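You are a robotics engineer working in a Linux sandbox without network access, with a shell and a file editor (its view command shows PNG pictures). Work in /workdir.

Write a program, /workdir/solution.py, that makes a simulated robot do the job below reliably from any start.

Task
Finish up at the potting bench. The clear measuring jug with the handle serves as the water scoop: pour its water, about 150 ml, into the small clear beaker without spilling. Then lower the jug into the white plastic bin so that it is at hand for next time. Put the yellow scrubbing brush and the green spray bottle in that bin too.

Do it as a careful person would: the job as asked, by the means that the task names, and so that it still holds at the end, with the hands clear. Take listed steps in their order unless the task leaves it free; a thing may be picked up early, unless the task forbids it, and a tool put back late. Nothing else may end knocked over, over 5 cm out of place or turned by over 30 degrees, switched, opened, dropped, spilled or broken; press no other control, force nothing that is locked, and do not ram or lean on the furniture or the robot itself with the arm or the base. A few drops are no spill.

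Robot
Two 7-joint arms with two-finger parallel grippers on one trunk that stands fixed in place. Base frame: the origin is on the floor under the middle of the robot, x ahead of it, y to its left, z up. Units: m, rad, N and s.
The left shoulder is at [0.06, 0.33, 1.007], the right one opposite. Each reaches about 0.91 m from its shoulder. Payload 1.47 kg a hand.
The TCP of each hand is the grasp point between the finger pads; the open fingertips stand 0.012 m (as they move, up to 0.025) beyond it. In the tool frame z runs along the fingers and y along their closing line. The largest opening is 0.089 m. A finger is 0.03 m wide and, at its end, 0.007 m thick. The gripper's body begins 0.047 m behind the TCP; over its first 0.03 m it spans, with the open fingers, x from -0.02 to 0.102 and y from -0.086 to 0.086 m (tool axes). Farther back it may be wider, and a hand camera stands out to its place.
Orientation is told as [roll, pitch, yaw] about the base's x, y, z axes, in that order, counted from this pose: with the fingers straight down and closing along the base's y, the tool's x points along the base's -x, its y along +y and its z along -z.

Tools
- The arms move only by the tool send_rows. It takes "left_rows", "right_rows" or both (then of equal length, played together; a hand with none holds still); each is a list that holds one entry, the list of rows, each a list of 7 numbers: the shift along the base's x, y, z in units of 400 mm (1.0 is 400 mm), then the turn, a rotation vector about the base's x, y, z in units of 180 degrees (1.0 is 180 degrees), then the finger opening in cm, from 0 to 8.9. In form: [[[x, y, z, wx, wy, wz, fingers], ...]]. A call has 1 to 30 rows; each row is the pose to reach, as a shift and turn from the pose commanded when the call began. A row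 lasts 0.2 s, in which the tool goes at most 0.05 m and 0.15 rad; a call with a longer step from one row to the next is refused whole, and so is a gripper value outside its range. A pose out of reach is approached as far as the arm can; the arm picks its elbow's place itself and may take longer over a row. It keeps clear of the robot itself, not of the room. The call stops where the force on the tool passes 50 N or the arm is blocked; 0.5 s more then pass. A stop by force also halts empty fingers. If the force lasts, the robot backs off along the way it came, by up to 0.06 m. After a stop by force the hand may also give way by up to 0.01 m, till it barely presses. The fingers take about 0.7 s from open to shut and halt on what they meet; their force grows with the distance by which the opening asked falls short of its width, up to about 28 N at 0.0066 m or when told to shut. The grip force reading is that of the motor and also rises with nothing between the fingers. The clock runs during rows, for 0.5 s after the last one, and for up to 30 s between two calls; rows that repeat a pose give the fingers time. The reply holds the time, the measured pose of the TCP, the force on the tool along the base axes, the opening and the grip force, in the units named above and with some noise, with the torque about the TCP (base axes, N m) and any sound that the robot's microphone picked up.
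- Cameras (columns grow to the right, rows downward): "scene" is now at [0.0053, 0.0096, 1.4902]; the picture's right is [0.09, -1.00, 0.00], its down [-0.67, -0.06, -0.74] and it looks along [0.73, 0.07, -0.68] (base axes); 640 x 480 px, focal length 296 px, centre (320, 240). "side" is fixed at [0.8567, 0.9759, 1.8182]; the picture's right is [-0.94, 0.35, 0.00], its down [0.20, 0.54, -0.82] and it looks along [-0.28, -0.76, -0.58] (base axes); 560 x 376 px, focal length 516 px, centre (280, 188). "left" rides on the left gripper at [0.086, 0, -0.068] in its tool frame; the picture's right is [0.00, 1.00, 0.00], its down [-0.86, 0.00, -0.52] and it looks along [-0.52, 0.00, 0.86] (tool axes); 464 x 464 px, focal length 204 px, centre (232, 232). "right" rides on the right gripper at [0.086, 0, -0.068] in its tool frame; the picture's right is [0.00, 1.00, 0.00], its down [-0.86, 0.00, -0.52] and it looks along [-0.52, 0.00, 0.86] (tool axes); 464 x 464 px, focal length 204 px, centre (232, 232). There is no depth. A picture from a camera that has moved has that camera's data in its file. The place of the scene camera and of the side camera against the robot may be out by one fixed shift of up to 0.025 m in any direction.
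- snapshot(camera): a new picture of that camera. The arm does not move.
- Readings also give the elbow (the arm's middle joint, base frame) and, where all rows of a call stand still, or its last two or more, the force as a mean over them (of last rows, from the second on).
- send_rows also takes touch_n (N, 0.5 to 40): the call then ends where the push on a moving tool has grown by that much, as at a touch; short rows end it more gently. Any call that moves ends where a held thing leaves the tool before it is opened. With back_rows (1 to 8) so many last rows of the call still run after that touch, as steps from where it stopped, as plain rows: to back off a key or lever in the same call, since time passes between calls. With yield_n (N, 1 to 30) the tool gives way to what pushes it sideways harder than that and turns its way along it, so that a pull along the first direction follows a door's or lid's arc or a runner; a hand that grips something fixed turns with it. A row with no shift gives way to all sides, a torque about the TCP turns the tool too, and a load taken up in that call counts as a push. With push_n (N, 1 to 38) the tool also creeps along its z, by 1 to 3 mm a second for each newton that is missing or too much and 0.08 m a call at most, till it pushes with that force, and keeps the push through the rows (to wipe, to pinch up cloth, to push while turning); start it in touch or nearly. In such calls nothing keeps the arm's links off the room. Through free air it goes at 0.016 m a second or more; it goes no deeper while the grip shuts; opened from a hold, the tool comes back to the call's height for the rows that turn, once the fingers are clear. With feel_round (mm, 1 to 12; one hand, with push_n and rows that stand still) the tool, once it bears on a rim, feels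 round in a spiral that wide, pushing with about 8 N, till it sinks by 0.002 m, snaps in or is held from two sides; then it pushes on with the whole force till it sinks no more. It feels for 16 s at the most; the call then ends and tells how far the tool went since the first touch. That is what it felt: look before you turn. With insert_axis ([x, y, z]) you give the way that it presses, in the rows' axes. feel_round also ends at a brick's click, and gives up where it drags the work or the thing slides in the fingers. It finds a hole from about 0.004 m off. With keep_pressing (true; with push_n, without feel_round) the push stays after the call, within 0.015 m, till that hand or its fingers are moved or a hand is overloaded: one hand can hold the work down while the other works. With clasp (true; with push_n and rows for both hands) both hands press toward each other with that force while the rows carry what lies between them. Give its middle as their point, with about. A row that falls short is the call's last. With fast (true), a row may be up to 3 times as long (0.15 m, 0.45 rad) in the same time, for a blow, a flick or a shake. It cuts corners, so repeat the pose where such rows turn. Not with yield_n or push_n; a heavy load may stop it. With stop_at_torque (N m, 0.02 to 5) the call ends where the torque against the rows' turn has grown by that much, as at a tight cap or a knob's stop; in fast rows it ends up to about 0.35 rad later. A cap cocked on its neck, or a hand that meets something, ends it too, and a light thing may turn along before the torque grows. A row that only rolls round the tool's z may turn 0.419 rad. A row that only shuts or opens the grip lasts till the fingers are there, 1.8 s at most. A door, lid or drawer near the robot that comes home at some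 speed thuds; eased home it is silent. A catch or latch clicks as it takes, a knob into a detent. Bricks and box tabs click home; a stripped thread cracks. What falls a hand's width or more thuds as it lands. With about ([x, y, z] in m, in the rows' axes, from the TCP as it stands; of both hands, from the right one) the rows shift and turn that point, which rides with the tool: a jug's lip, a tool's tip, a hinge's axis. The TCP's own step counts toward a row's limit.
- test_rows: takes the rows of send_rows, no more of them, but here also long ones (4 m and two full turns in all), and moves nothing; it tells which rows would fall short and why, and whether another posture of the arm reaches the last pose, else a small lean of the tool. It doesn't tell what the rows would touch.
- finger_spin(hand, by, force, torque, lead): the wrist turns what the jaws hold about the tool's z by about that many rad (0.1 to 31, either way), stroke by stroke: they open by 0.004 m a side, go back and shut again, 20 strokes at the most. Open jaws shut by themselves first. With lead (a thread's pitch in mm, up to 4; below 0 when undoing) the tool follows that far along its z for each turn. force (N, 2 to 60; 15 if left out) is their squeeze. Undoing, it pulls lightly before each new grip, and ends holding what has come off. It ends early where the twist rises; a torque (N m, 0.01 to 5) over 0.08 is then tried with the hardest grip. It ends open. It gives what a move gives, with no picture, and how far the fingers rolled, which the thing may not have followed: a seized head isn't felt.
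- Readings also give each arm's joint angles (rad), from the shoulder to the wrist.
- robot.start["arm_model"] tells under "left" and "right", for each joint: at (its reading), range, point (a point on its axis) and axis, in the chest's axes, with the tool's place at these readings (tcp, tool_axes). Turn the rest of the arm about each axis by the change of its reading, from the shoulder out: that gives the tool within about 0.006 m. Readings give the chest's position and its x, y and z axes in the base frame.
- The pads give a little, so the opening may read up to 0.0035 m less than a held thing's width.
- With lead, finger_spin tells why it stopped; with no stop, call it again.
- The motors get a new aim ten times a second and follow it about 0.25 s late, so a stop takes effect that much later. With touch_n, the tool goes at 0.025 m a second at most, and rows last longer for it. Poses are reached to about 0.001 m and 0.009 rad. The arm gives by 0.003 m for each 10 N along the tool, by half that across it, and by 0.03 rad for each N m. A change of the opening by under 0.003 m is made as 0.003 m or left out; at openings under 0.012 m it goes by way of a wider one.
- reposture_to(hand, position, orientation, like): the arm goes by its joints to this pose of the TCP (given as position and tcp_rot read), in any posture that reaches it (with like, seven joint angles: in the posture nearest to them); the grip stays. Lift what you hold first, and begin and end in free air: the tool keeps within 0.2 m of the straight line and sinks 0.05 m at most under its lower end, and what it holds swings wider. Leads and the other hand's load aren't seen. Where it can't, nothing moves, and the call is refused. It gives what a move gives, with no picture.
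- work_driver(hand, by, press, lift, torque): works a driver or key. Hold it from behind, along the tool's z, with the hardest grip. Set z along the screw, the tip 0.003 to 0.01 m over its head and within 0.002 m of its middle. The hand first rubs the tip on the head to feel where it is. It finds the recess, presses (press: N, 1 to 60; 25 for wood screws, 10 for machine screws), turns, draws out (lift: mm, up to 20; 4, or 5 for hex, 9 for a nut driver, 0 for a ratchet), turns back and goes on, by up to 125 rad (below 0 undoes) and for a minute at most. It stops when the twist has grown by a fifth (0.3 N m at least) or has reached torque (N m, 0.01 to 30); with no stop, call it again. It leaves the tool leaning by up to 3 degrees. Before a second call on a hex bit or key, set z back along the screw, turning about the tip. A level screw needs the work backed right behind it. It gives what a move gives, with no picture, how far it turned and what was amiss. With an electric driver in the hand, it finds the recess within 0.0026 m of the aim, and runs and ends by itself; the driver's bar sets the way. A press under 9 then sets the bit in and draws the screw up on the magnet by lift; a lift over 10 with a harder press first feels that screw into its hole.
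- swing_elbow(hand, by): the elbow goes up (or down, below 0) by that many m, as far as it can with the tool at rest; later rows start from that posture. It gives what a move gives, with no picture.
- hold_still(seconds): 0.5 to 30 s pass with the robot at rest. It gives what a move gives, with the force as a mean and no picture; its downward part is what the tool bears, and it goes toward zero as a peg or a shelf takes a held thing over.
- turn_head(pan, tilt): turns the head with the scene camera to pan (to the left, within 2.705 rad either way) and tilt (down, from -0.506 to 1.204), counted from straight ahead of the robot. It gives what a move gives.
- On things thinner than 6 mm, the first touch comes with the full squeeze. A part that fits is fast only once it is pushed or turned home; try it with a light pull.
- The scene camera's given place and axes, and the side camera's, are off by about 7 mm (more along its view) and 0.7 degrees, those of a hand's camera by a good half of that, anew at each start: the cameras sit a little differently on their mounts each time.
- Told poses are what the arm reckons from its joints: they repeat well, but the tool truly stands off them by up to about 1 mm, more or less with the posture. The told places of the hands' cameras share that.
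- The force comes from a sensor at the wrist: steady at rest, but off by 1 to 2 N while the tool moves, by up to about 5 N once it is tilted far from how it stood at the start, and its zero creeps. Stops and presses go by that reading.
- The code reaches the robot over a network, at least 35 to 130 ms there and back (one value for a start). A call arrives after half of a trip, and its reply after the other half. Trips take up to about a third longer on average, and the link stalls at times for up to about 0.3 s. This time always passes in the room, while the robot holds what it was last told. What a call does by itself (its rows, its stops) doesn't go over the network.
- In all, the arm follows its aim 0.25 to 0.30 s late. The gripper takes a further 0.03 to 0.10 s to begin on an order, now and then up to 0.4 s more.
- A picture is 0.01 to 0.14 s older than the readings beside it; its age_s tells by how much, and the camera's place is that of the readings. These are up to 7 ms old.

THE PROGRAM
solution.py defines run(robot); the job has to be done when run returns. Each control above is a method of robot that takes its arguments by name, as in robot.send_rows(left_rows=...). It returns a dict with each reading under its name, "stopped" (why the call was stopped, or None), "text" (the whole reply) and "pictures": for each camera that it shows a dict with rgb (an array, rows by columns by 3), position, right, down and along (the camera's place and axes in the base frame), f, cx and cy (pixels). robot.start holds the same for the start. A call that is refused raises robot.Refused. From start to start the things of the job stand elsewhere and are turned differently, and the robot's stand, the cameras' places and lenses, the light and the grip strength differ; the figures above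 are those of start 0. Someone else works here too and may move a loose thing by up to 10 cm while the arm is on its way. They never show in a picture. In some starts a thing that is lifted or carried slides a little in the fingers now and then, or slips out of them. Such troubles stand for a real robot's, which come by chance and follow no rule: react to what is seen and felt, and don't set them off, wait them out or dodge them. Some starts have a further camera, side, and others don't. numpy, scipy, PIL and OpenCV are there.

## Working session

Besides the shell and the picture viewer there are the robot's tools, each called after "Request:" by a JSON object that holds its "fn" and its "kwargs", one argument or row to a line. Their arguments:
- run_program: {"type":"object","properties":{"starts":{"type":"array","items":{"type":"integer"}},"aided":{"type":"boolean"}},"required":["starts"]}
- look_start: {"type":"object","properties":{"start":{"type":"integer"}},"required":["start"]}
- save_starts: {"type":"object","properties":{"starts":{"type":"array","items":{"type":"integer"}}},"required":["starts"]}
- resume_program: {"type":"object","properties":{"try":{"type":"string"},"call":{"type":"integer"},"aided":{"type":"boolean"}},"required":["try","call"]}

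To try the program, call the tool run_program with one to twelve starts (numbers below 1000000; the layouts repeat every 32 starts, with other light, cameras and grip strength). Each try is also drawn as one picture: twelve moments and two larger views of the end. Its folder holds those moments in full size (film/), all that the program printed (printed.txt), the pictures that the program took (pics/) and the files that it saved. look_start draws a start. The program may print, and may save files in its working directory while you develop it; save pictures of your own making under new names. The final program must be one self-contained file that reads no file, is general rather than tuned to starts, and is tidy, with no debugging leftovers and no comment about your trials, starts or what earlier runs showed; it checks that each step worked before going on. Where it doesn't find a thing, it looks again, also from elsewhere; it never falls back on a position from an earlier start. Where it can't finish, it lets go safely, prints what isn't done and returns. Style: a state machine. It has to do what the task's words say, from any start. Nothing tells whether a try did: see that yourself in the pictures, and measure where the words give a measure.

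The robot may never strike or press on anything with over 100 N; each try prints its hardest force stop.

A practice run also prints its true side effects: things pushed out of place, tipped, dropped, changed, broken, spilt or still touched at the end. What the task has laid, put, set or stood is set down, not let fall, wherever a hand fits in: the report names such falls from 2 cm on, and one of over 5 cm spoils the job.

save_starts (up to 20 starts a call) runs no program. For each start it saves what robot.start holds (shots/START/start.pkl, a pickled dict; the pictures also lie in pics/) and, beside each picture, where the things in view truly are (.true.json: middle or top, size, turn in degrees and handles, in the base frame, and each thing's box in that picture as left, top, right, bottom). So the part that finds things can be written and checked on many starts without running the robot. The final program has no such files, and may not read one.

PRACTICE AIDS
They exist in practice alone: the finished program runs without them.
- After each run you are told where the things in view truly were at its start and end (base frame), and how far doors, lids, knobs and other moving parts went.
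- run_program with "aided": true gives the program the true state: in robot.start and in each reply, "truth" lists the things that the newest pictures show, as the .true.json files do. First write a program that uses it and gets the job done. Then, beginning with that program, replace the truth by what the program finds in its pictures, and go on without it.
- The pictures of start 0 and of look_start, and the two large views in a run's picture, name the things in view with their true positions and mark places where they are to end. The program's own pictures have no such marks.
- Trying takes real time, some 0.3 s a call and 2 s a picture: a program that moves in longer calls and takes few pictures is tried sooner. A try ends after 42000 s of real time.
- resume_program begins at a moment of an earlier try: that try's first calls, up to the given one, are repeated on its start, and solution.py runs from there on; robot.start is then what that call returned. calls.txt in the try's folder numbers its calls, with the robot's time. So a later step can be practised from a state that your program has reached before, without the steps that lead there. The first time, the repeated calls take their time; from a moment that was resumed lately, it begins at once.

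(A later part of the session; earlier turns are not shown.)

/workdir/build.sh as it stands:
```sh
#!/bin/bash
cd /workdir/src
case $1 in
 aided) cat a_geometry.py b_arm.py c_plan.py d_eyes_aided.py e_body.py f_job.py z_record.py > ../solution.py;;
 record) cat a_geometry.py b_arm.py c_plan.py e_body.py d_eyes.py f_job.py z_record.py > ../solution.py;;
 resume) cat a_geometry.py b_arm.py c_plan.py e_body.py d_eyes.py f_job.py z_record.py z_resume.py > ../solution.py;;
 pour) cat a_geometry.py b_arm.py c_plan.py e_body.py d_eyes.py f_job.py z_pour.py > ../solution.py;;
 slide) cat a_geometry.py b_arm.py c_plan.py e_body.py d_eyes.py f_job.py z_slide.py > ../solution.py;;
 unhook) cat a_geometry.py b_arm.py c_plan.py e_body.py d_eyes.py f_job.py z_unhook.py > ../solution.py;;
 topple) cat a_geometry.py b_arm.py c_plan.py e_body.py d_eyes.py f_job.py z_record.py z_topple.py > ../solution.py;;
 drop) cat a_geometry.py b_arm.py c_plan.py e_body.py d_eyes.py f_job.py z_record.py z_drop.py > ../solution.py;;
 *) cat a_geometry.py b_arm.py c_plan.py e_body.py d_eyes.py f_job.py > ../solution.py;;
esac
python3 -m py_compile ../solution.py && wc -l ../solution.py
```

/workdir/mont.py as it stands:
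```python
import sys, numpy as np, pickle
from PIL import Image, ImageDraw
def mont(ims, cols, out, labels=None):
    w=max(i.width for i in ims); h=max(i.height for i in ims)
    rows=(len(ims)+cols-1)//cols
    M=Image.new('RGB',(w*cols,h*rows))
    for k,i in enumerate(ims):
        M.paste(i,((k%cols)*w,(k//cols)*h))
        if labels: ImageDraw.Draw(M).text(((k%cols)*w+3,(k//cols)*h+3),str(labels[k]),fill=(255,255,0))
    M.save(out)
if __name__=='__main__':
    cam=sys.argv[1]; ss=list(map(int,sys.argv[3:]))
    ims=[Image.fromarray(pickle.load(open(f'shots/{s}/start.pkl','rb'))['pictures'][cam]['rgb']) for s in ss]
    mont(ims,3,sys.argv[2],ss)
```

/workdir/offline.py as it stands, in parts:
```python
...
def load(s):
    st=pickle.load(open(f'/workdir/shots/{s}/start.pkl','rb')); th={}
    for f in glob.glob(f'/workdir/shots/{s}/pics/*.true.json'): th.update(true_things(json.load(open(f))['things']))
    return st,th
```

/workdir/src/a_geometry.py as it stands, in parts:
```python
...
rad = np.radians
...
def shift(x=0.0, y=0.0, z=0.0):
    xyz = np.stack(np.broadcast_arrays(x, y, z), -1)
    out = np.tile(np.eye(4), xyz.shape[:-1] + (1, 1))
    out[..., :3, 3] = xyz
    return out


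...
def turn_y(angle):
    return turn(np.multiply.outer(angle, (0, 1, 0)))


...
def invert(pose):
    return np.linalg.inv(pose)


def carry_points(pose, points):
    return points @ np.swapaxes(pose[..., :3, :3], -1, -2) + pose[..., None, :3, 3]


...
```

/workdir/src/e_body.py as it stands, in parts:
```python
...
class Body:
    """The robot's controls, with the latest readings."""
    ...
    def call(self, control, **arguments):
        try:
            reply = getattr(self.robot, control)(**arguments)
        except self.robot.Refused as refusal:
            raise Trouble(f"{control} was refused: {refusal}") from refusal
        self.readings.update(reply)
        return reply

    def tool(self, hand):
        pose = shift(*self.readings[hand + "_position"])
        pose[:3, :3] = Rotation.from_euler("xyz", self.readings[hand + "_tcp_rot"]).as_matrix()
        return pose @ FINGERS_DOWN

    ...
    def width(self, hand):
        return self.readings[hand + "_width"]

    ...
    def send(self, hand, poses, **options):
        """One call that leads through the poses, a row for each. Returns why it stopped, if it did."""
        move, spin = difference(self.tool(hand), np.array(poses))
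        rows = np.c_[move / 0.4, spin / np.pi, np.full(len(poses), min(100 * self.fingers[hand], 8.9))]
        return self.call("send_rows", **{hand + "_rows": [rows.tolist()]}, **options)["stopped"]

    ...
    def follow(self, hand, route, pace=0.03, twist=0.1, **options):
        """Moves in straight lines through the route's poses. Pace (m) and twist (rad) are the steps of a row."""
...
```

Request:
{"fn": "run_program", "kwargs": {
  "starts": [3488,3489,3490,3491,3492,3493,3494,3495,3496,3497,3498,3499]
}}

```text
start 3488: the program ran to its end; ended at 289 s after 160 calls; force stops 0; side effects: none; picture: runs/049_start3488/film.png
truly, at the start (base frame, m): measuring jug middle [0.424, 0.272, 0.972], turned -126.0 degrees; lab beaker middle [0.462, -0.09, 0.947], turned 174.0 degrees; linen basket middle [0.769, -0.006, 0.95], turned 2.0 degrees; bench brush middle [0.671, -0.313, 0.942], turned 8.0 degrees; plant mister middle [0.664, 0.326, 1.012], turned -90.0 degrees; plant mister trigger middle [0.664, 0.357, 1.08], turned to -0.0 degrees (shut 0.0, open 20.0)
truly, at the end (base frame, m): measuring jug middle [0.735, 0.014, 0.976], turned 152.0 degrees; lab beaker middle [0.462, -0.09, 0.947], turned 174.0 degrees; linen basket middle [0.769, -0.006, 0.95], turned 2.0 degrees; bench brush middle [0.723, -0.117, 0.946], turned 2.0 degrees; plant mister middle [0.847, 0.126, 1.016], turned -148.0 degrees
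truly, parts that move: plant mister trigger turns from 0 (shut) to 20 (open) degrees: -0 at the start, -0 to -0 on the way, -0 at the end
Trouble in approach: the brush has been moved.
Done: the water is in the beaker; the jug, the brush and the spray bottle are in the bin.

start 3489: the program ran to its end; ended at 243 s after 132 calls; force stops 0; side effects: none; picture: runs/049_start3489/film.png
truly, at the start (base frame, m): measuring jug middle [0.522, 0.221, 0.972], turned -42.0 degrees; lab beaker middle [0.47, -0.031, 0.947], turned -121.0 degrees; linen basket middle [0.751, -0.135, 0.95], turned -94.0 degrees; bench brush middle [0.607, -0.435, 0.942], turned -10.0 degrees; plant mister middle [0.775, 0.194, 1.012], turned -126.0 degrees
truly, at the end (base frame, m): measuring jug middle [0.695, -0.107, 0.976], turned -152.0 degrees; lab beaker middle [0.47, -0.031, 0.947], turned -121.0 degrees; linen basket middle [0.751, -0.135, 0.95], turned -94.0 degrees; bench brush middle [0.827, -0.203, 0.946], turned 26.0 degrees; plant mister middle [0.634, -0.023, 1.016], turned -128.0 degrees
truly, parts that move: plant mister trigger turns from 0 (shut) to 20 (open) degrees: -0 at the start, -0 to -0 on the way, -0 at the end
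Done: the water is in the beaker; the jug, the brush and the spray bottle are in the bin.

start 3490: the program ran to its end; ended at 688 s after 361 calls; force stops 0; side effects: plant mister on the floor; picture: runs/049_start3490/film.png
truly, at the start (base frame, m): measuring jug middle [0.491, 0.321, 0.972], turned 2.0 degrees; lab beaker middle [0.405, 0.001, 0.947], turned -75.0 degrees; linen basket middle [0.739, -0.129, 0.95], turned -12.0 degrees; bench brush middle [0.446, -0.216, 0.942], turned 32.0 degrees; plant mister middle [0.736, 0.175, 1.012], turned -152.0 degrees
truly, at the end (base frame, m): measuring jug middle [0.728, -0.153, 0.976], turned 51.0 degrees; lab beaker middle [0.405, 0.001, 0.947], turned -75.0 degrees; linen basket middle [0.739, -0.129, 0.95], turned -12.0 degrees; bench brush middle [0.762, -0.033, 0.946], turned 20.0 degrees; plant mister middle [0.185, 0.383, 0.022], turned -64.0 degrees
truly, parts that move: plant mister trigger turns from 0 (shut) to 20 (open) degrees: -0 at the start, -0 to -0 on the way, -0 at the end
Trouble in bring: the left hand was stopped: stopped in row 7 (left hand): the held thing left the tool; the commanded pose is now the measured one.
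Trouble in approach: the spray bottle does not show where it was.
Trouble in approach: the spray bottle does not show where it was.
Trouble in approach: the spray bottle does not show where it was.
Trouble in approach: the spray bottle does not show where it was.
Trouble in approach: the spray bottle does not show where it was.
Trouble in approach: the spray bottle does not show where it was.
Trouble in approach: the spray bottle has been moved.
Trouble in approach: the spray bottle does not show where it was.
Trouble in approach: the spray bottle does not show where it was.
Not done: the spray bottle is not in the bin (no hand could take it there).

start 3491: the program ran to its end; ended at 248 s after 134 calls; force stops 0; side effects: none; picture: runs/049_start3491/film.png
truly, at the start (base frame, m): measuring jug middle [0.511, 0.153, 0.972], turned 65.0 degrees; lab beaker middle [0.376, -0.135, 0.947], turned -17.0 degrees; linen basket middle [0.629, -0.205, 0.95], turned 180.0 degrees; bench brush middle [0.38, -0.365, 0.942], turned 66.0 degrees; plant mister middle [0.709, 0.175, 1.012], turned -150.0 degrees; plant mister trigger middle [0.736, 0.191, 1.08], turned to -0.0 degrees (shut 0.0, open 20.0)
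truly, at the end (base frame, m): measuring jug middle [0.615, -0.163, 0.976], turned 85.0 degrees; lab beaker middle [0.376, -0.135, 0.947], turned -17.0 degrees; linen basket middle [0.629, -0.205, 0.95], turned 180.0 degrees; bench brush middle [0.693, -0.284, 0.946], turned 59.0 degrees; plant mister middle [0.718, -0.078, 1.016], turned 177.0 degrees
truly, parts that move: plant mister trigger turns from 0 (shut) to 20 (open) degrees: -0 at the start, -0 to -0 on the way, -0 at the end
Done: the water is in the beaker; the jug, the brush and the spray bottle are in the bin.

start 3492: the program ran to its end; ended at 232 s after 137 calls; force stops 0; side effects: none; picture: runs/049_start3492/film.png
truly, at the start (base frame, m): measuring jug middle [0.639, 0.121, 0.972], turned 47.0 degrees; lab beaker middle [0.444, -0.063, 0.947], turned 108.0 degrees; linen basket middle [0.76, -0.194, 0.95], turned -89.0 degrees; bench brush middle [0.474, -0.213, 0.942], turned -80.0 degrees; plant mister middle [0.794, 0.369, 1.012], turned 50.0 degrees
truly, at the end (base frame, m): measuring jug middle [0.673, -0.156, 0.976], turned 114.0 degrees; lab beaker middle [0.444, -0.063, 0.947], turned 108.0 degrees; linen basket middle [0.76, -0.194, 0.95], turned -89.0 degrees; bench brush middle [0.822, -0.254, 0.946], turned -149.0 degrees; plant mister middle [0.779, -0.095, 1.016], turned 21.0 degrees
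truly, parts that move: plant mister trigger turns from 0 (shut) to 20 (open) degrees: -0 at the start, -0 to -0 on the way, -0 at the end
Done: the water is in the beaker; the jug, the brush and the spray bottle are in the bin.

start 3493: the program ran to its end; ended at 264 s after 134 calls; force stops 0; side effects: none; picture: runs/049_start3493/film.png
truly, at the start (base frame, m): measuring jug middle [0.449, 0.123, 0.972], turned 176.0 degrees; lab beaker middle [0.356, -0.064, 0.947], turned 23.0 degrees; linen basket middle [0.683, -0.416, 0.95], turned -1.0 degrees; bench brush middle [0.392, -0.412, 0.942], turned -70.0 degrees; plant mister middle [0.841, -0.033, 1.012], turned 143.0 degrees; moss tray middle [0.568, 0.35, 0.918], turned -90.0 degrees
truly, at the end (base frame, m): measuring jug middle [0.741, -0.388, 0.976], turned -121.0 degrees; lab beaker middle [0.356, -0.064, 0.947], turned 23.0 degrees; linen basket middle [0.683, -0.416, 0.95], turned -1.0 degrees; bench brush middle [0.654, -0.511, 0.946], turned -1.0 degrees; plant mister middle [0.609, -0.411, 1.016], turned 152.0 degrees; plant mister trigger middle [0.636, -0.426, 1.084], turned to -0.0 degrees (shut 0.0, open 20.0); moss tray middle [0.568, 0.35, 0.918], turned -90.0 degrees
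truly, parts that move: plant mister trigger turns from 0 (shut) to 20 (open) degrees: -0 at the start, -0 to -0 on the way, -0 at the end
Done: the water is in the beaker; the jug, the brush and the spray bottle are in the bin.

start 3494: the program ran to its end; ended at 317 s after 173 calls; force stops 0; side effects: none; picture: runs/049_start3494/film.png
truly, at the start (base frame, m): measuring jug middle [0.513, 0.162, 0.972], turned -42.0 degrees; lab beaker middle [0.45, -0.045, 0.947], turned 56.0 degrees; linen basket middle [0.717, -0.155, 0.95], turned -8.0 degrees; bench brush middle [0.425, -0.252, 0.942], turned 118.0 degrees; plant mister middle [0.701, 0.148, 1.012], turned 1.0 degrees; plant mister trigger middle [0.67, 0.148, 1.08], turned to -0.0 degrees (shut 0.0, open 20.0)
truly, at the end (base frame, m): measuring jug middle [0.701, -0.203, 0.976], turned -90.0 degrees; lab beaker middle [0.45, -0.045, 0.947], turned 56.0 degrees; linen basket middle [0.717, -0.155, 0.95], turned -8.0 degrees; bench brush middle [0.69, -0.056, 0.946], turned -8.0 degrees; plant mister middle [0.606, -0.262, 1.016], turned -39.0 degrees; plant mister trigger middle [0.582, -0.242, 1.084], turned to -0.0 degrees (shut 0.0, open 20.0)
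truly, parts that move: plant mister trigger turns from 0 (shut) to 20 (open) degrees: -0 at the start, -0 to -0 on the way, -0 at the end
Done: the water is in the beaker; the jug, the brush and the spray bottle are in the bin.

start 3495: the program ran to its end; ended at 322 s after 179 calls; force stops 0; side effects: none; picture: runs/049_start3495/film.png
truly, at the start (base frame, m): measuring jug middle [0.695, 0.205, 0.972], turned 81.0 degrees; lab beaker middle [0.447, -0.03, 0.947], turned -151.0 degrees; linen basket middle [0.748, -0.1, 0.95], turned -90.0 degrees; bench brush middle [0.586, -0.335, 0.942], turned -179.0 degrees; plant mister middle [0.921, 0.281, 1.012], turned 174.0 degrees
truly, at the end (base frame, m): measuring jug middle [0.71, -0.055, 0.976], turned 133.0 degrees; lab beaker middle [0.447, -0.03, 0.947], turned -152.0 degrees; linen basket middle [0.748, -0.1, 0.95], turned -90.0 degrees; bench brush middle [0.676, -0.177, 0.946], turned -180.0 degrees; plant mister middle [0.834, -0.203, 1.016], turned 180.0 degrees
truly, parts that move: plant mister trigger turns from 0 (shut) to 20 (open) degrees: -0 at the start, -0 to -0 on the way, -0 at the end
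Done: the water is in the beaker; the jug, the brush and the spray bottle are in the bin.

start 3496: the program ran to its end; ended at 264 s after 140 calls; force stops 0; side effects: none; picture: runs/049_start3496/film.png
truly, at the start (base frame, m): measuring jug middle [0.623, 0.132, 0.972], turned 122.0 degrees; lab beaker middle [0.472, 0.097, 0.947], turned -86.0 degrees; linen basket middle [0.747, -0.243, 0.95], turned 93.0 degrees; bench brush middle [0.408, -0.183, 0.942], turned 136.0 degrees; plant mister middle [0.831, 0.244, 1.012], turned 111.0 degrees
truly, at the end (base frame, m): measuring jug middle [0.67, -0.191, 0.976], turned 151.0 degrees; lab beaker middle [0.472, 0.097, 0.947], turned -86.0 degrees; linen basket middle [0.747, -0.243, 0.95], turned 93.0 degrees; bench brush middle [0.828, -0.291, 0.946], turned -147.0 degrees; plant mister middle [0.623, -0.335, 1.016], turned 66.0 degrees; plant mister trigger middle [0.61, -0.363, 1.084], turned to -0.0 degrees (shut 0.0, open 20.0)
truly, parts that move: plant mister trigger turns from 0 (shut) to 20 (open) degrees: -0 at the start, -0 to -0 on the way, -0 at the end
Done: the water is in the beaker; the jug, the brush and the spray bottle are in the bin.

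start 3497: the program ran to its end; ended at 247 s after 136 calls; force stops 0; side effects: none; picture: runs/049_start3497/film.png
truly, at the start (base frame, m): measuring jug middle [0.421, 0.249, 0.972], turned 85.0 degrees; lab beaker middle [0.38, -0.079, 0.947], turned 119.0 degrees; linen basket middle [0.664, -0.195, 0.95], turned -93.0 degrees; bench brush middle [0.563, -0.421, 0.942], turned 174.0 degrees; plant mister middle [0.636, 0.216, 1.012], turned 116.0 degrees; plant mister trigger middle [0.649, 0.189, 1.08], turned to -0.0 degrees (shut 0.0, open 20.0)
truly, at the end (base frame, m): measuring jug middle [0.581, -0.163, 0.976], turned 119.0 degrees; lab beaker middle [0.38, -0.079, 0.947], turned 119.0 degrees; linen basket middle [0.664, -0.195, 0.95], turned -93.0 degrees; bench brush middle [0.726, -0.26, 0.946], turned -153.0 degrees; plant mister middle [0.775, -0.125, 1.016], turned 104.0 degrees
truly, parts that move: plant mister trigger turns from 0 (shut) to 20 (open) degrees: -0 at the start, -0 to -0 on the way, -0 at the end
Done: the water is in the beaker; the jug, the brush and the spray bottle are in the bin.

start 3498: the program ran to its end; ended at 366 s after 198 calls; force stops 0; side effects: none; picture: runs/049_start3498/film.png
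truly, at the start (base frame, m): measuring jug middle [0.577, 0.065, 0.972], turned 12.0 degrees; lab beaker middle [0.446, -0.092, 0.947], turned -57.0 degrees; linen basket middle [0.709, -0.237, 0.95], turned -169.0 degrees; bench brush middle [0.434, -0.398, 0.942], turned 127.0 degrees; plant mister middle [0.763, 0.19, 1.012], turned 139.0 degrees; plant mister trigger middle [0.787, 0.171, 1.08], turned to -0.0 degrees (shut 0.0, open 20.0)
truly, at the end (base frame, m): measuring jug middle [0.646, -0.19, 0.976], turned 112.0 degrees; lab beaker middle [0.446, -0.092, 0.947], turned -57.0 degrees; linen basket middle [0.709, -0.237, 0.95], turned -168.0 degrees; bench brush middle [0.761, -0.322, 0.946], turned -168.0 degrees; plant mister middle [0.77, -0.1, 1.016], turned 83.0 degrees
truly, parts that move: plant mister trigger turns from 0 (shut) to 20 (open) degrees: -0 at the start, -0 to -0 on the way, -0 at the end
Done: the water is in the beaker; the jug, the brush and the spray bottle are in the bin.

start 3499: the program ran to its end; ended at 250 s after 137 calls; force stops 0; side effects: none; picture: runs/049_start3499/film.png
truly, at the start (base frame, m): measuring jug middle [0.652, 0.191, 0.972], turned 73.0 degrees; lab beaker middle [0.496, 0.051, 0.947], turned -161.0 degrees; linen basket middle [0.781, -0.228, 0.95], turned -165.0 degrees; bench brush middle [0.462, -0.221, 0.942], turned -154.0 degrees; plant mister middle [0.791, 0.164, 1.012], turned -86.0 degrees; moss tray middle [0.668, 0.6, 0.918], turned -90.0 degrees
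truly, at the end (base frame, m): measuring jug middle [0.719, -0.186, 0.976], turned 139.0 degrees; lab beaker middle [0.496, 0.051, 0.947], turned -161.0 degrees; linen basket middle [0.781, -0.228, 0.95], turned -165.0 degrees; bench brush middle [0.764, -0.332, 0.946], turned -135.0 degrees; plant mister middle [0.823, -0.1, 1.016], turned -159.0 degrees
truly, parts that move: plant mister trigger turns from 0 (shut) to 20 (open) degrees: -0 at the start, -0 to -0 on the way, -0 at the end
Done: the water is in the beaker; the jug, the brush and the spray bottle are in the bin.
```

View /workdir/runs/049_start3490/film.png

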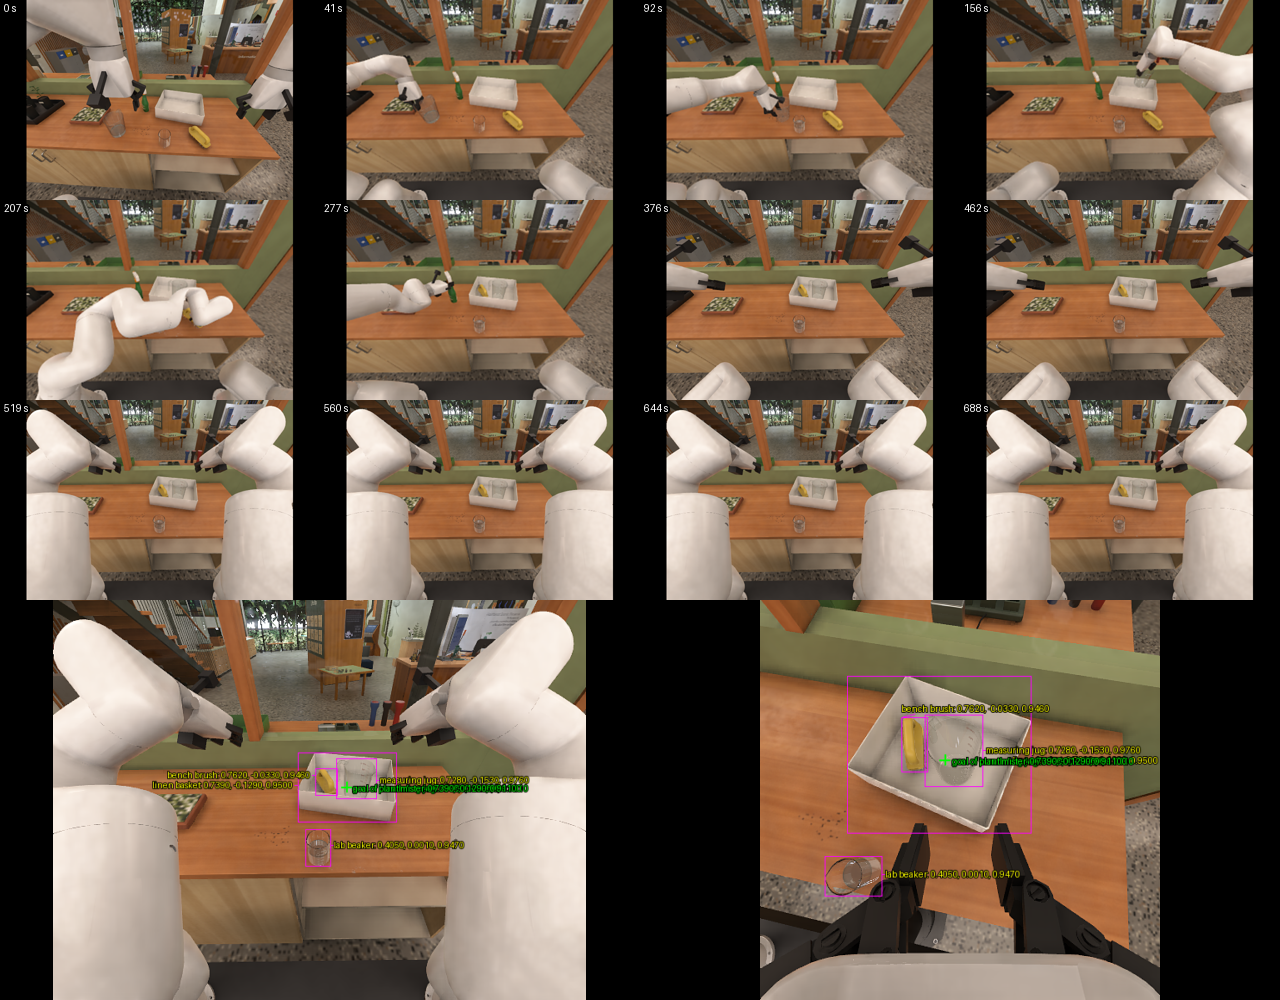

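```bash
cd /workdir && export OMP_NUM_THREADS=1 && cmp solution.py old/solution_v13_plain.py && cat lev.py && timeout 500 python3 lev.py 049 "[[0.462,-0.09],[0.47,-0.031],[0.405,0.001],[0.376,-0.135],[0.444,-0.063],[0.356,-0.064],[0.45,-0.045],[0.447,-0.03],[0.472,0.097],[0.38,-0.079],[0.446,-0.092],[0.496,0.051]]"; sed -n 100,150p runs/049_start3490/calls.txt | tr '\n' ';'; ls runs/049_start3490/pics | tr '\n' ' ' | cut -c1-2500
```

```text
"""lev.py RUN BEAKERS: marks for 100, 150 and 200 ml, the rim and the foot, on the last head picture."""
from rv import *
runs=sorted(glob.glob(f'runs/{sys.argv[1]}_start*')); B=json.loads(sys.argv[2]); ims=[];labs=[]
R=0.0325
for r,b in zip(runs,B):
    f=sorted(glob.glob(r+'/pics/*_scene.json'))[-1]; j=json.load(open(f))
    rgb=np.array(Image.open(f[:-4]+'png').convert('RGB'))
    pic={k:np.array(j[k]) for k in ('position','right','down','along')}; pic.update(f=j['f'],cx=j['cx'],cy=j['cy'],rgb=rgb)
    v=View(pic,Camera()); P=Finder('beaker',[v],None); base=place(b[0],b[1],BENCH)
    tries=[search(lambda o:P.score(shift(*(o+s).T)@base,MIDDLING),(0.012,0.012,0.012),12,300)+s for s in np.array([(0,0,0),(.015,0,0),(-.015,0,0),(0,0,.015),(0,0,-.015)])]
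    poses=shift(*np.array(tries).T)@base; pose=poses[np.argmax(P.score(poses))]
    print(r[-4:],np.round(1000*(pose-base)[:3,3]),round(P.quality(pose),2))
    S=6; im=cv2.resize(rgb,None,fx=S,fy=S,interpolation=cv2.INTER_CUBIC)
    toward=(v.position-pose[:3,3])[:2]; a0=np.arctan2(toward[1],toward[0])
    for z,col in [(0.002+ml*1e-6/(np.pi*R*R),c) for ml,c in ((100,(255,0,0)),(150,(0,255,0)),(200,(0,120,255)))]+[(0,(255,255,0)),(0.094,(255,255,0))]:
        a=a0+np.linspace(-0.5,0.5,5)
        px=(v.project(pose[:3,3]+np.c_[R*np.cos(a),R*np.sin(a),np.full(5,z)])+0.5)*S-0.5
        for p in px: cv2.circle(im,tuple(int(x) for x in np.round(p)),2,col,-1)
    ims.append(crop(v,im,pose[:3,3]+(0,0,0.05),S,330)); labs.append(r[-9:])
mont(ims,4,'v/b.png',labs)
3488 [-3.  2. 27.] 0.48
3489 [ -4. -10.  32.] 0.39
3490 [-23.   2.  20.] 0.57
3491 [  2. -15.  17.] 0.43
3492 [-9.  9. 32.] 0.47
3493 [-11.  -3.  26.] 0.61
3494 [-23.  11.  27.] 0.42
3495 [-5.  0. 30.] 0.35
3496 [ -5. -12.  23.] 0.61
3497 [-27.  -1.  24.] 0.42
3498 [-20.   3.  18.] 0.47
3499 [-9.  5. 19.] 0.6
100 203.9 s send_rows;101 205.0 s hold_still;102 205.1 s snapshot;103 206.7 s send_rows;104 208.3 s hold_still;105 208.4 s snapshot;106 210.8 s send_rows;107 210.8 s snapshot;108 216.1 s send_rows;109 216.2 s snapshot;110 216.7 s snapshot;111 216.8 s snapshot;112 222.8 s send_rows;113 224.4 s hold_still;114 229.2 s send_rows;115 230.1 s send_rows;116 231.7 s hold_still;117 232.7 s send_rows;118 233.8 s hold_still;119 236.4 s send_rows;120 236.5 s snapshot;121 238.1 s reposture_to;122 241.9 s reposture_to;123 243.2 s reposture_to;124 246.0 s send_rows;125 248.8 s send_rows;126 248.9 s snapshot;127 249.0 s snapshot;128 249.2 s snapshot;129 255.2 s reposture_to;130 256.8 s send_rows;131 257.9 s hold_still;132 260.4 s reposture_to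;133 260.5 s snapshot;134 262.3 s send_rows;135 262.4 s snapshot;136 266.0 s send_rows;137 267.6 s hold_still;138 268.6 s send_rows;139 269.7 s hold_still;140 269.8 s snapshot;141 271.4 s send_rows;142 273.0 s hold_still;143 273.1 s snapshot;144 276.7 s send_rows;145 276.8 s snapshot;146 280.0 s send_rows;147 281.6 s hold_still;148 283.3 s send_rows;149 284.4 s hold_still;150 286.8 s send_rows;000_left.json 000_left.png 000_right.json 000_right.png 000_scene.json 000_scene.png 000_side.json 000_side.png 007_left.json 007_left.png 008_right.json 008_right.png 009_scene.json 009_scene.png 016_left.json 016_left.png 018_left.json 018_left.png 024_left.json 024_left.png 028_left.json 028_left.png 032_left.json 032_left.png 034_left.json 034_left.png 037_left.json 037_left.png 044_left.json 044_left.png 047_left.json 047_left.png 048_right.json 048_right.png 049_scene.json 049_scene.png 060_left.json 060_left.png 065_left.json 065_left.png 066_right.json 066_right.png 067_scene.json 067_scene.png 073_right.json 073_right.png 076_right.json 076_right.png 082_right.json 082_right.png 085_right.json 085_right.png 087_right.json 087_right.png 090_right.json 090_right.png 091_left.json 091_left.png 092_scene.json 092_scene.png 102_right.json 102_right.png 107_left.json 107_left.png 108_right.json 108_right.png 109_scene.json 109_scene.png 115_left.json 115_left.png 117_left.json 117_left.png 122_left.json 122_left.png 126_left.json 126_left.png 128_left.json 128_left.png 130_left.json 130_left.png 131_right.json 131_right.png 132_scene.json 132_scene.png 142_left.json 142_left.png 149_left.json 149_left.png 150_right.json 150_right.png 151_scene.json 151_scene.png 156_left.json 156_left.png 159_left.json 159_left.png 164_left.json 164_left.png 167_left.json 167_left.png 170_left.json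 170_left.png 180_left.json 180_left.png 181_right.json 181_right.png 182_scene.json 182_scene.png 187_left.json 187_left.png 188_right.json 188_right.png 189_scene.json 189_scene.png 194_left.json 194_left.png 203_left.json 203_left.png 204_right.json 204_right.png 205_scene.json 205_scene.png 210_left.json 210_left.png 211_right.json 211_right.png 212_scene.json 212_scene.png 217_left.json 217_left.png 226_left.json 226_left.png 227_right.json 227_right.png 228_scene.json 228_scene.png 233_left.json 233_left.png 234_right.json 234_right.png 235_scene.json 235_scene.png 240_left.json 240_left.png 249_left.json 249_left.png 250_right.json 250_right.png 251_scene.json 251_scene.png 256_left.json 256_left.png 257_right.json 257_right.png 258_scene.json 258_scene.png 263_left.json 263_left.png 272_left.json 272_left.png 273_right.json 273_right.png 274_scene.json 274_scene.png 279_left.json 279_left.png 280_right.json 280_right.png 281_scene.json 281_scene.png 286_left.json 286_left.png 295_left.json 295_left.png 296_right.json 296_right.png 297_scene.json 297_scene.png 302_left.
```

View /workdir/v/b.png

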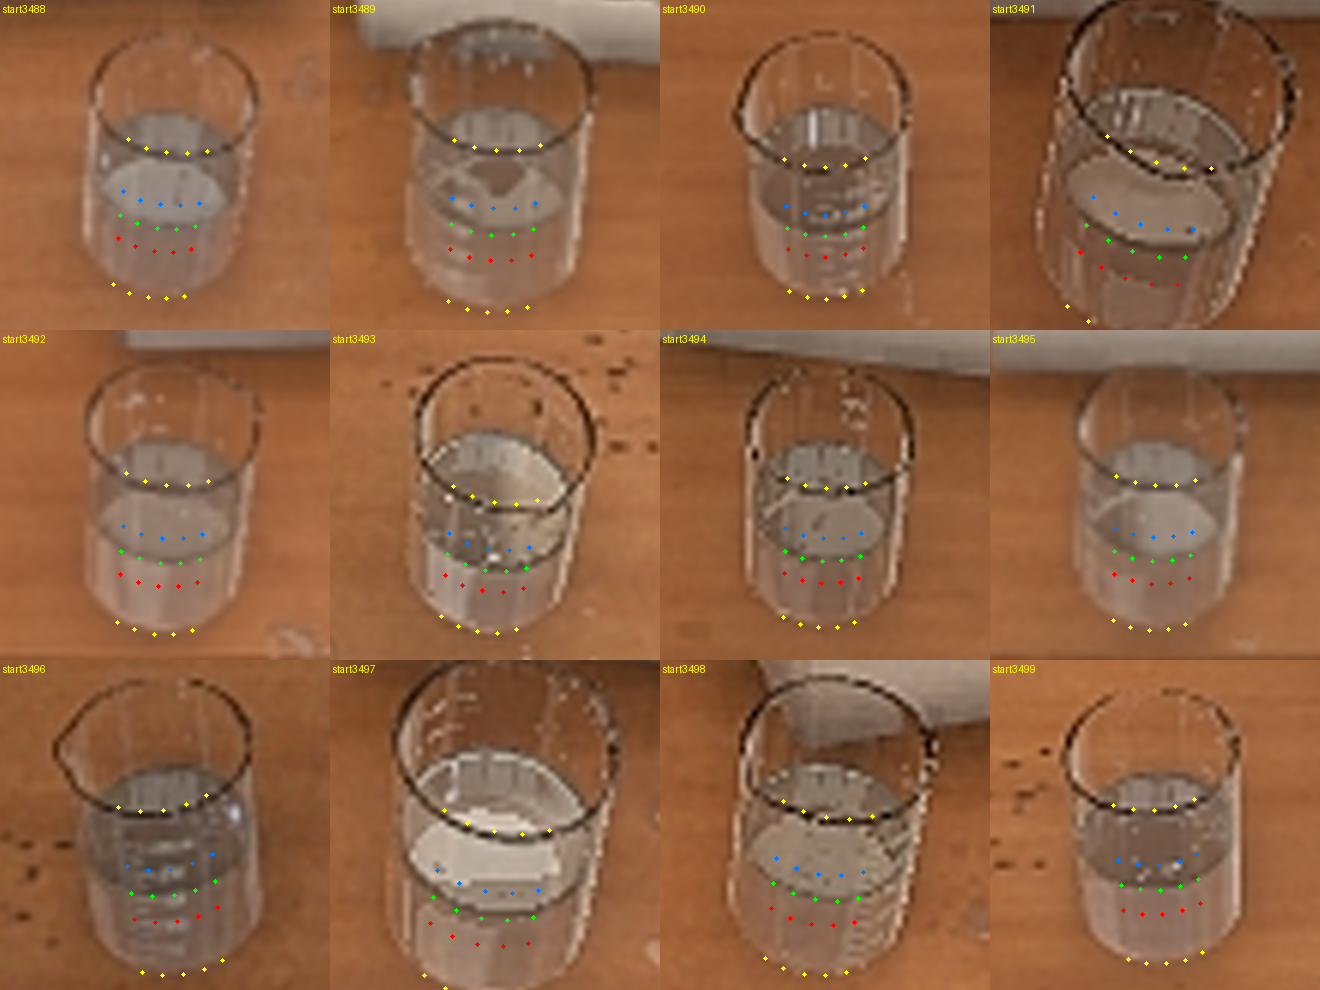

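```bash
cd /workdir && python3 - <<'E'
from PIL import Image
from mont import mont
import json, numpy as np
d='runs/049_start3490/pics/'
n=['007_left','149_left','159_left','164_left','167_left','170_left','180_left','194_left']
mont([Image.open(d+x+'.png').convert('RGB').resize((400,400)) for x in n],4,'v/c.png',n)
for x in n:
    j=json.load(open(d+x+'.json')); print(x,np.round(j['position'],3),np.round(j['along'],2))
E
ls runs/049_start3490/film
```

```text
007_left [0.336 0.297 1.4  ] [ 0.29 -0.07 -0.95]
149_left [0.335 0.298 1.402] [ 0.3  -0.07 -0.95]
159_left [0.637 0.235 1.166] [ 0.6  -0.43 -0.68]
164_left [0.684 0.202 1.153] [ 0.6  -0.41 -0.68]
167_left [0.685 0.202 1.178] [ 0.6  -0.41 -0.69]
170_left [0.595 0.232 1.2  ] [ 0.6  -0.41 -0.69]
180_left [0.336 0.298 1.4  ] [ 0.3  -0.07 -0.95]
194_left [0.49  0.835 1.138] [-0.31 -0.29 -0.91]
00_0s.png
01_41s.png
02_92s.png
03_156s.png
04_207s.png
05_277s.png
06_376s.png
07_462s.png
08_519s.png
09_560s.png
10_644s.png
11_688s.png
```

View /workdir/v/c.png

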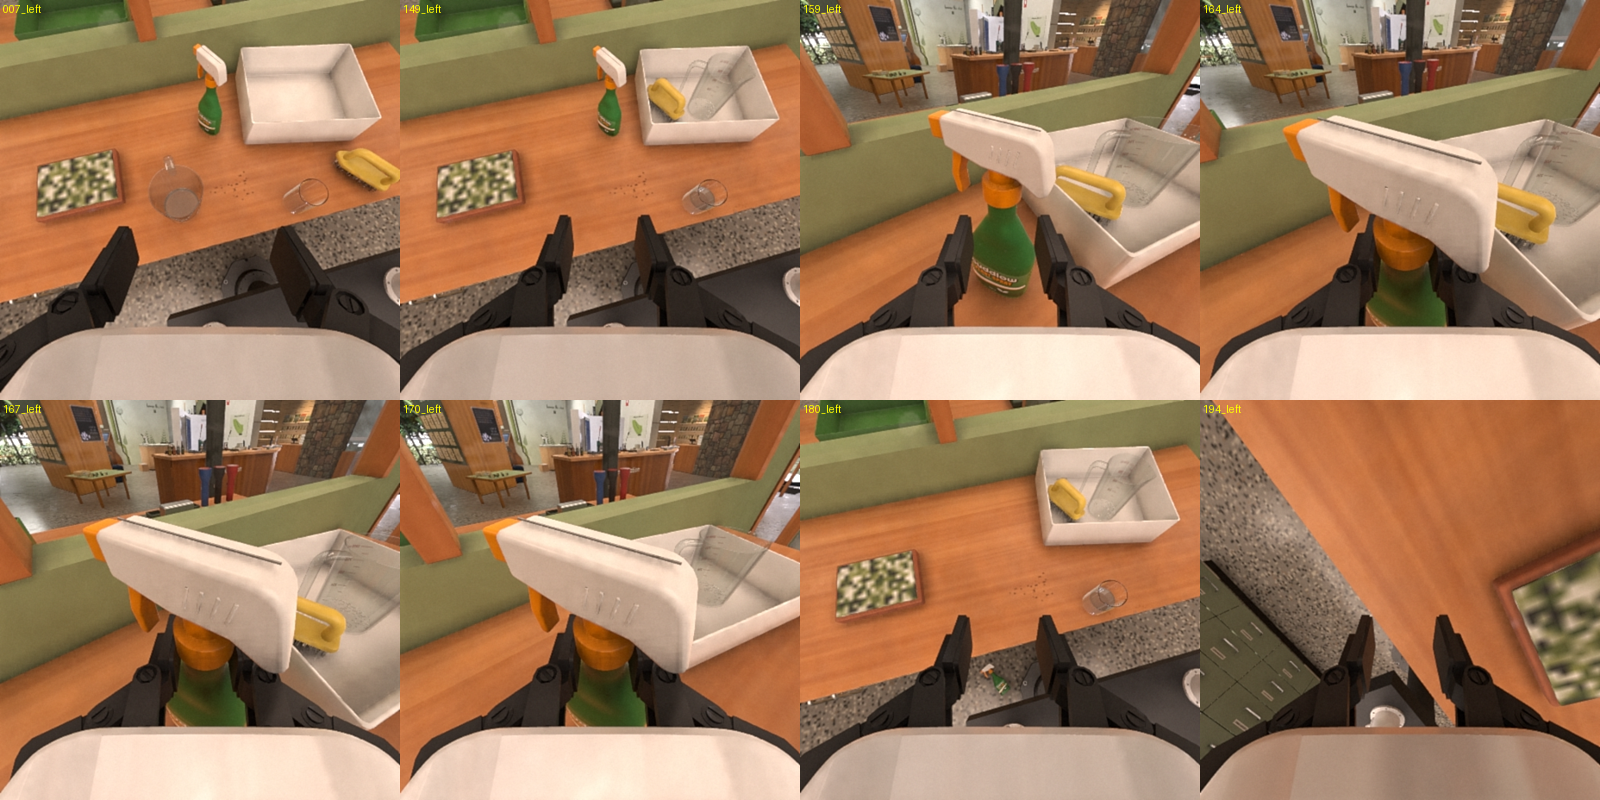

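```bash
cd /workdir && cat src/z_probe.py | head -20; cat > src/z_probe.py <<'E'


def run(robot):
    body = Body(robot); hand = 'left'; body.fingers[hand] = 0.0
    def show(tag):
        r = body.call('snapshot', camera=hand)
        t = [t for t in r.get('truth') or [] if t['name'] == 'plant mister']
        T = body.tool(hand)
        print(tag, body.readings['time_s'], np.round(T[:3, 3], 3), 'w', body.width(hand), body.readings[hand + '_grasp_force'],
              body.readings[hand + '_contact_force'],
              t and (np.round(1000 * carry_points(invert(T), np.array([t[0]['centre']]))[0]), t[0].get('tilt', 0)))
    show('start'); print('lean', np.degrees(np.arccos(-body.tool(hand)[2, 2])))
    for k, step in enumerate([(0, 0, 0.025)] * 4 + [(0, 0.02, 0)] * 4 + [(0, -0.02, 0)] * 4):
        print(body.send(hand, [shift(*step) @ body.tool(hand)]))
        show(k)
        if body.width(hand) < 0.002: break
E
cd src && cat a_geometry.py b_arm.py c_plan.py e_body.py d_eyes.py f_job.py z_probe.py > ../solution.py
```

```text
def run(robot):
    import pickle, json
    np.set_printoptions(precision=4, suppress=True, linewidth=200)
    body = Body.__new__(Body); body.robot = robot; body.readings = dict(robot.start)
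    body.call("hold_still", seconds=0.5)
    body.fingers = {"left": 0.0, "right": 0.056}
    def tell(label, cams=("left", "right")):
        r = body.call("hold_still", seconds=0.6); T = body.tool("left"); t = None
        for c in cams:
            s = body.call("snapshot", camera=c)
            t = next((x for x in s.get("truth") or [] if x["name"] == "plant mister"), t)
        print(label, "tcp", T[:3, 3], "z", T[:3, 2], "w", body.width("left"), "F", r["left_mean force"], "M", r["left_moment"],
              {k: t[k] for k in t if k not in ("name", "box", "size")} if t else None)
    exec(open("/workdir/probe_steps.py").read(), {**globals(), **locals()})
```

Request:
{"fn": "resume_program", "kwargs": {
  "try": "049_start3490",
  "call": 145,
  "aided": true
}}

```text
start 3490: the program ran to its end; ended at 279 s after 7 calls; force stops 0; side effects: plant mister is still touched; picture: runs/050_start3490/film.png
truly, at the start (base frame, m): measuring jug middle [0.491, 0.321, 0.972], turned 2.0 degrees; lab beaker middle [0.405, 0.001, 0.947], turned -75.0 degrees; linen basket middle [0.739, -0.129, 0.95], turned -12.0 degrees; bench brush middle [0.446, -0.216, 0.942], turned 32.0 degrees; plant mister middle [0.736, 0.175, 1.012], turned -152.0 degrees
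truly, at the end (base frame, m): measuring jug middle [0.728, -0.153, 0.976], turned 51.0 degrees; lab beaker middle [0.405, 0.001, 0.947], turned -75.0 degrees; linen basket middle [0.739, -0.129, 0.95], turned -12.0 degrees; bench brush middle [0.76, -0.035, 0.946], turned 17.0 degrees; plant mister middle [0.67, 0.189, 1.086], turned -175.0 degrees; plant mister trigger middle [0.721, 0.183, 1.139], turned to -0.0 degrees (shut 0.0, open 20.0)
truly, parts that move: plant mister trigger turns from 0 (shut) to 20 (open) degrees: -0 at the start, -0 to -0 on the way, -0 at the end
start 275.8 [0.635 0.206 1.1  ] w 0.0321 24.6 [-0.2, -0.5, -5.1] (array([-40.,  -6.,  18.]), 0)
lean 77.92228465752177
None
0 276.8 [0.635 0.205 1.125] w 0.0321 23.6 [-0.3, -0.3, -5.7] (array([-40.,  -7.,  18.]), 0)
None
1 277.9 [0.635 0.207 1.151] w 0.0324 16.8 [-1.2, 0.3, -4.0] (array([-59.,   2.,  54.]), 20)
stopped in row 1 (left hand): the held thing left the tool; the commanded pose is now the measured one
2 279.3 [0.636 0.206 1.154] w 0.0 17.2 [-0.2, 0.0, -5.4] (array([-59.,  -7.,  48.]), 23)
```

```bash
cd /workdir && ./build.sh && cmp solution.py old/solution_v13_plain.py
```

```text
2114 ../solution.py
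```

```bash
cd /workdir && cmp solution.py old/solution_v13_plain.py; ls runs/050_start3490/pics runs/050_start3490/film | tail -30; python3 - <<'E'
from PIL import Image
from mont import mont
import glob
n=sorted(glob.glob('runs/050_start3490/pics/*_left.png'))[-4:]
mont([Image.open(x).convert('RGB').resize((400,400)) for x in n],4,'v/c.png',[x[-12:] for x in n])
E
```

```text
runs/050_start3490/film:
00_0s.png
01_23s.png
02_41s.png
03_56s.png
04_78s.png
05_92s.png
06_133s.png
07_156s.png
08_190s.png
09_216s.png
10_255s.png
11_279s.png

runs/050_start3490/pics:
172_left.json
172_left.png
173_left.json
173_left.png
175_left.json
175_left.png
177_left.json
177_left.png
179_left.json
179_left.png
```

View /workdir/v/c.png

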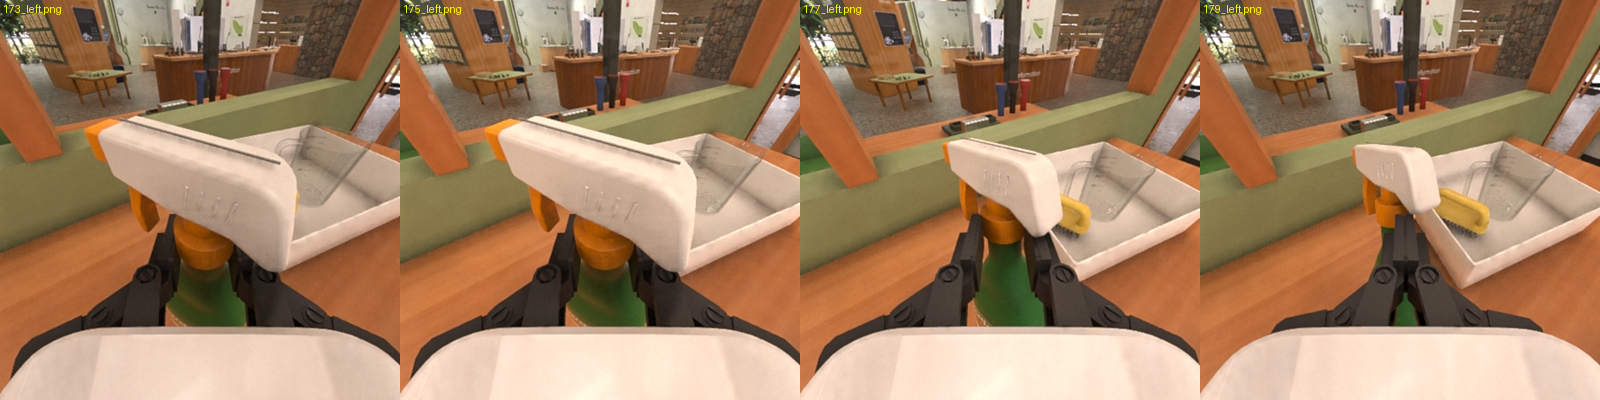

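```bash
cd /workdir && cat > src/z_probe.py <<'E'


def run(robot):
    np.set_printoptions(precision=3, suppress=True, linewidth=200)
    body = Body(robot); hand = 'left'; body.fingers[hand] = 0.0
    def show(tag, cam=hand):
        r = body.call('snapshot', camera=cam)
        t = [t for t in r.get('truth') or [] if t['name'] == 'plant mister']
        T = body.tool(hand)
        print(tag, body.readings['time_s'], np.round(T[:3, 3], 3), 'lean %.0f' % np.degrees(np.arccos(-T[2, 2])), 'w', body.width(hand), body.readings[hand + '_grasp_force'],
              body.readings[hand + '_contact_force'],
              t and (np.round(1000 * carry_points(invert(T), np.array([t[0]['centre']]))[0]), t[0]['centre'], t[0].get('tilt', 0)))
    exec(open("/workdir/probe_steps.py").read(), {**globals(), **locals()})
E
cat > probe_steps.py <<'E'
show('now'); show('now', 'scene'); print(body.load(hand))
E
cat > mkprobe.sh <<'E'
cd /workdir/src && cat a_geometry.py b_arm.py c_plan.py e_body.py d_eyes.py f_job.py z_probe.py > ../solution.py
E
bash mkprobe.sh
```

```text
(no output)
```

Request:
{"fn": "resume_program", "kwargs": {
  "try": "049_start3490",
  "call": 147,
  "aided": true
}}

```text
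start 3490: the program ran to its end; ended at 284 s after 3 calls; force stops 0; side effects: plant mister is still touched; picture: runs/051_start3490/film.png
truly, at the start (base frame, m): measuring jug middle [0.491, 0.321, 0.972], turned 2.0 degrees; lab beaker middle [0.405, 0.001, 0.947], turned -75.0 degrees; linen basket middle [0.739, -0.129, 0.95], turned -12.0 degrees; bench brush middle [0.446, -0.216, 0.942], turned 32.0 degrees; plant mister middle [0.736, 0.175, 1.012], turned -152.0 degrees
truly, at the end (base frame, m): measuring jug middle [0.728, -0.153, 0.976], turned 51.0 degrees; lab beaker middle [0.405, 0.001, 0.947], turned -75.0 degrees; linen basket middle [0.739, -0.129, 0.95], turned -12.0 degrees; bench brush middle [0.76, -0.035, 0.946], turned 17.0 degrees; plant mister middle [0.683, 0.017, 1.153], turned -165.0 degrees; plant mister trigger middle [0.713, 0.025, 1.22], turned to -0.0 degrees (shut 0.0, open 20.0)
truly, parts that move: plant mister trigger turns from 0 (shut) to 20 (open) degrees: -0 at the start, -0 to -0 on the way, -0 at the end
now 282.2 [0.672 0.02  1.195] lean 78 w 0.0321 23.7 [-0.3, -0.5, -5.7] (array([-39.,  -7.,  18.]), [0.683, 0.017, 1.153], 0)
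now 282.2 [0.672 0.02  1.195] lean 78 w 0.0321 23.7 [-0.3, -0.5, -5.7] (array([-39.,  -7.,  18.]), [0.683, 0.017, 1.153], 0)
5.6
```

```bash
cd /workdir && ./build.sh
```

```text
2114 ../solution.py
```

```bash
cd /workdir && cat > probe_steps.py <<'E'
show('start')
T = body.tool(hand) @ turn_y(rad(20))
try:
    body.follow(hand, [T]); show('pitched')
    for k, step in enumerate([(0, 0, 0.025)] * 4 + [(0.005, -0.024, 0)] * 8):
        body.follow(hand, [shift(*step) @ body.tool(hand)]); show(k)
except Trouble as t:
    print(t); show('after')
E
bash mkprobe.sh
```

```text
(no output)
```

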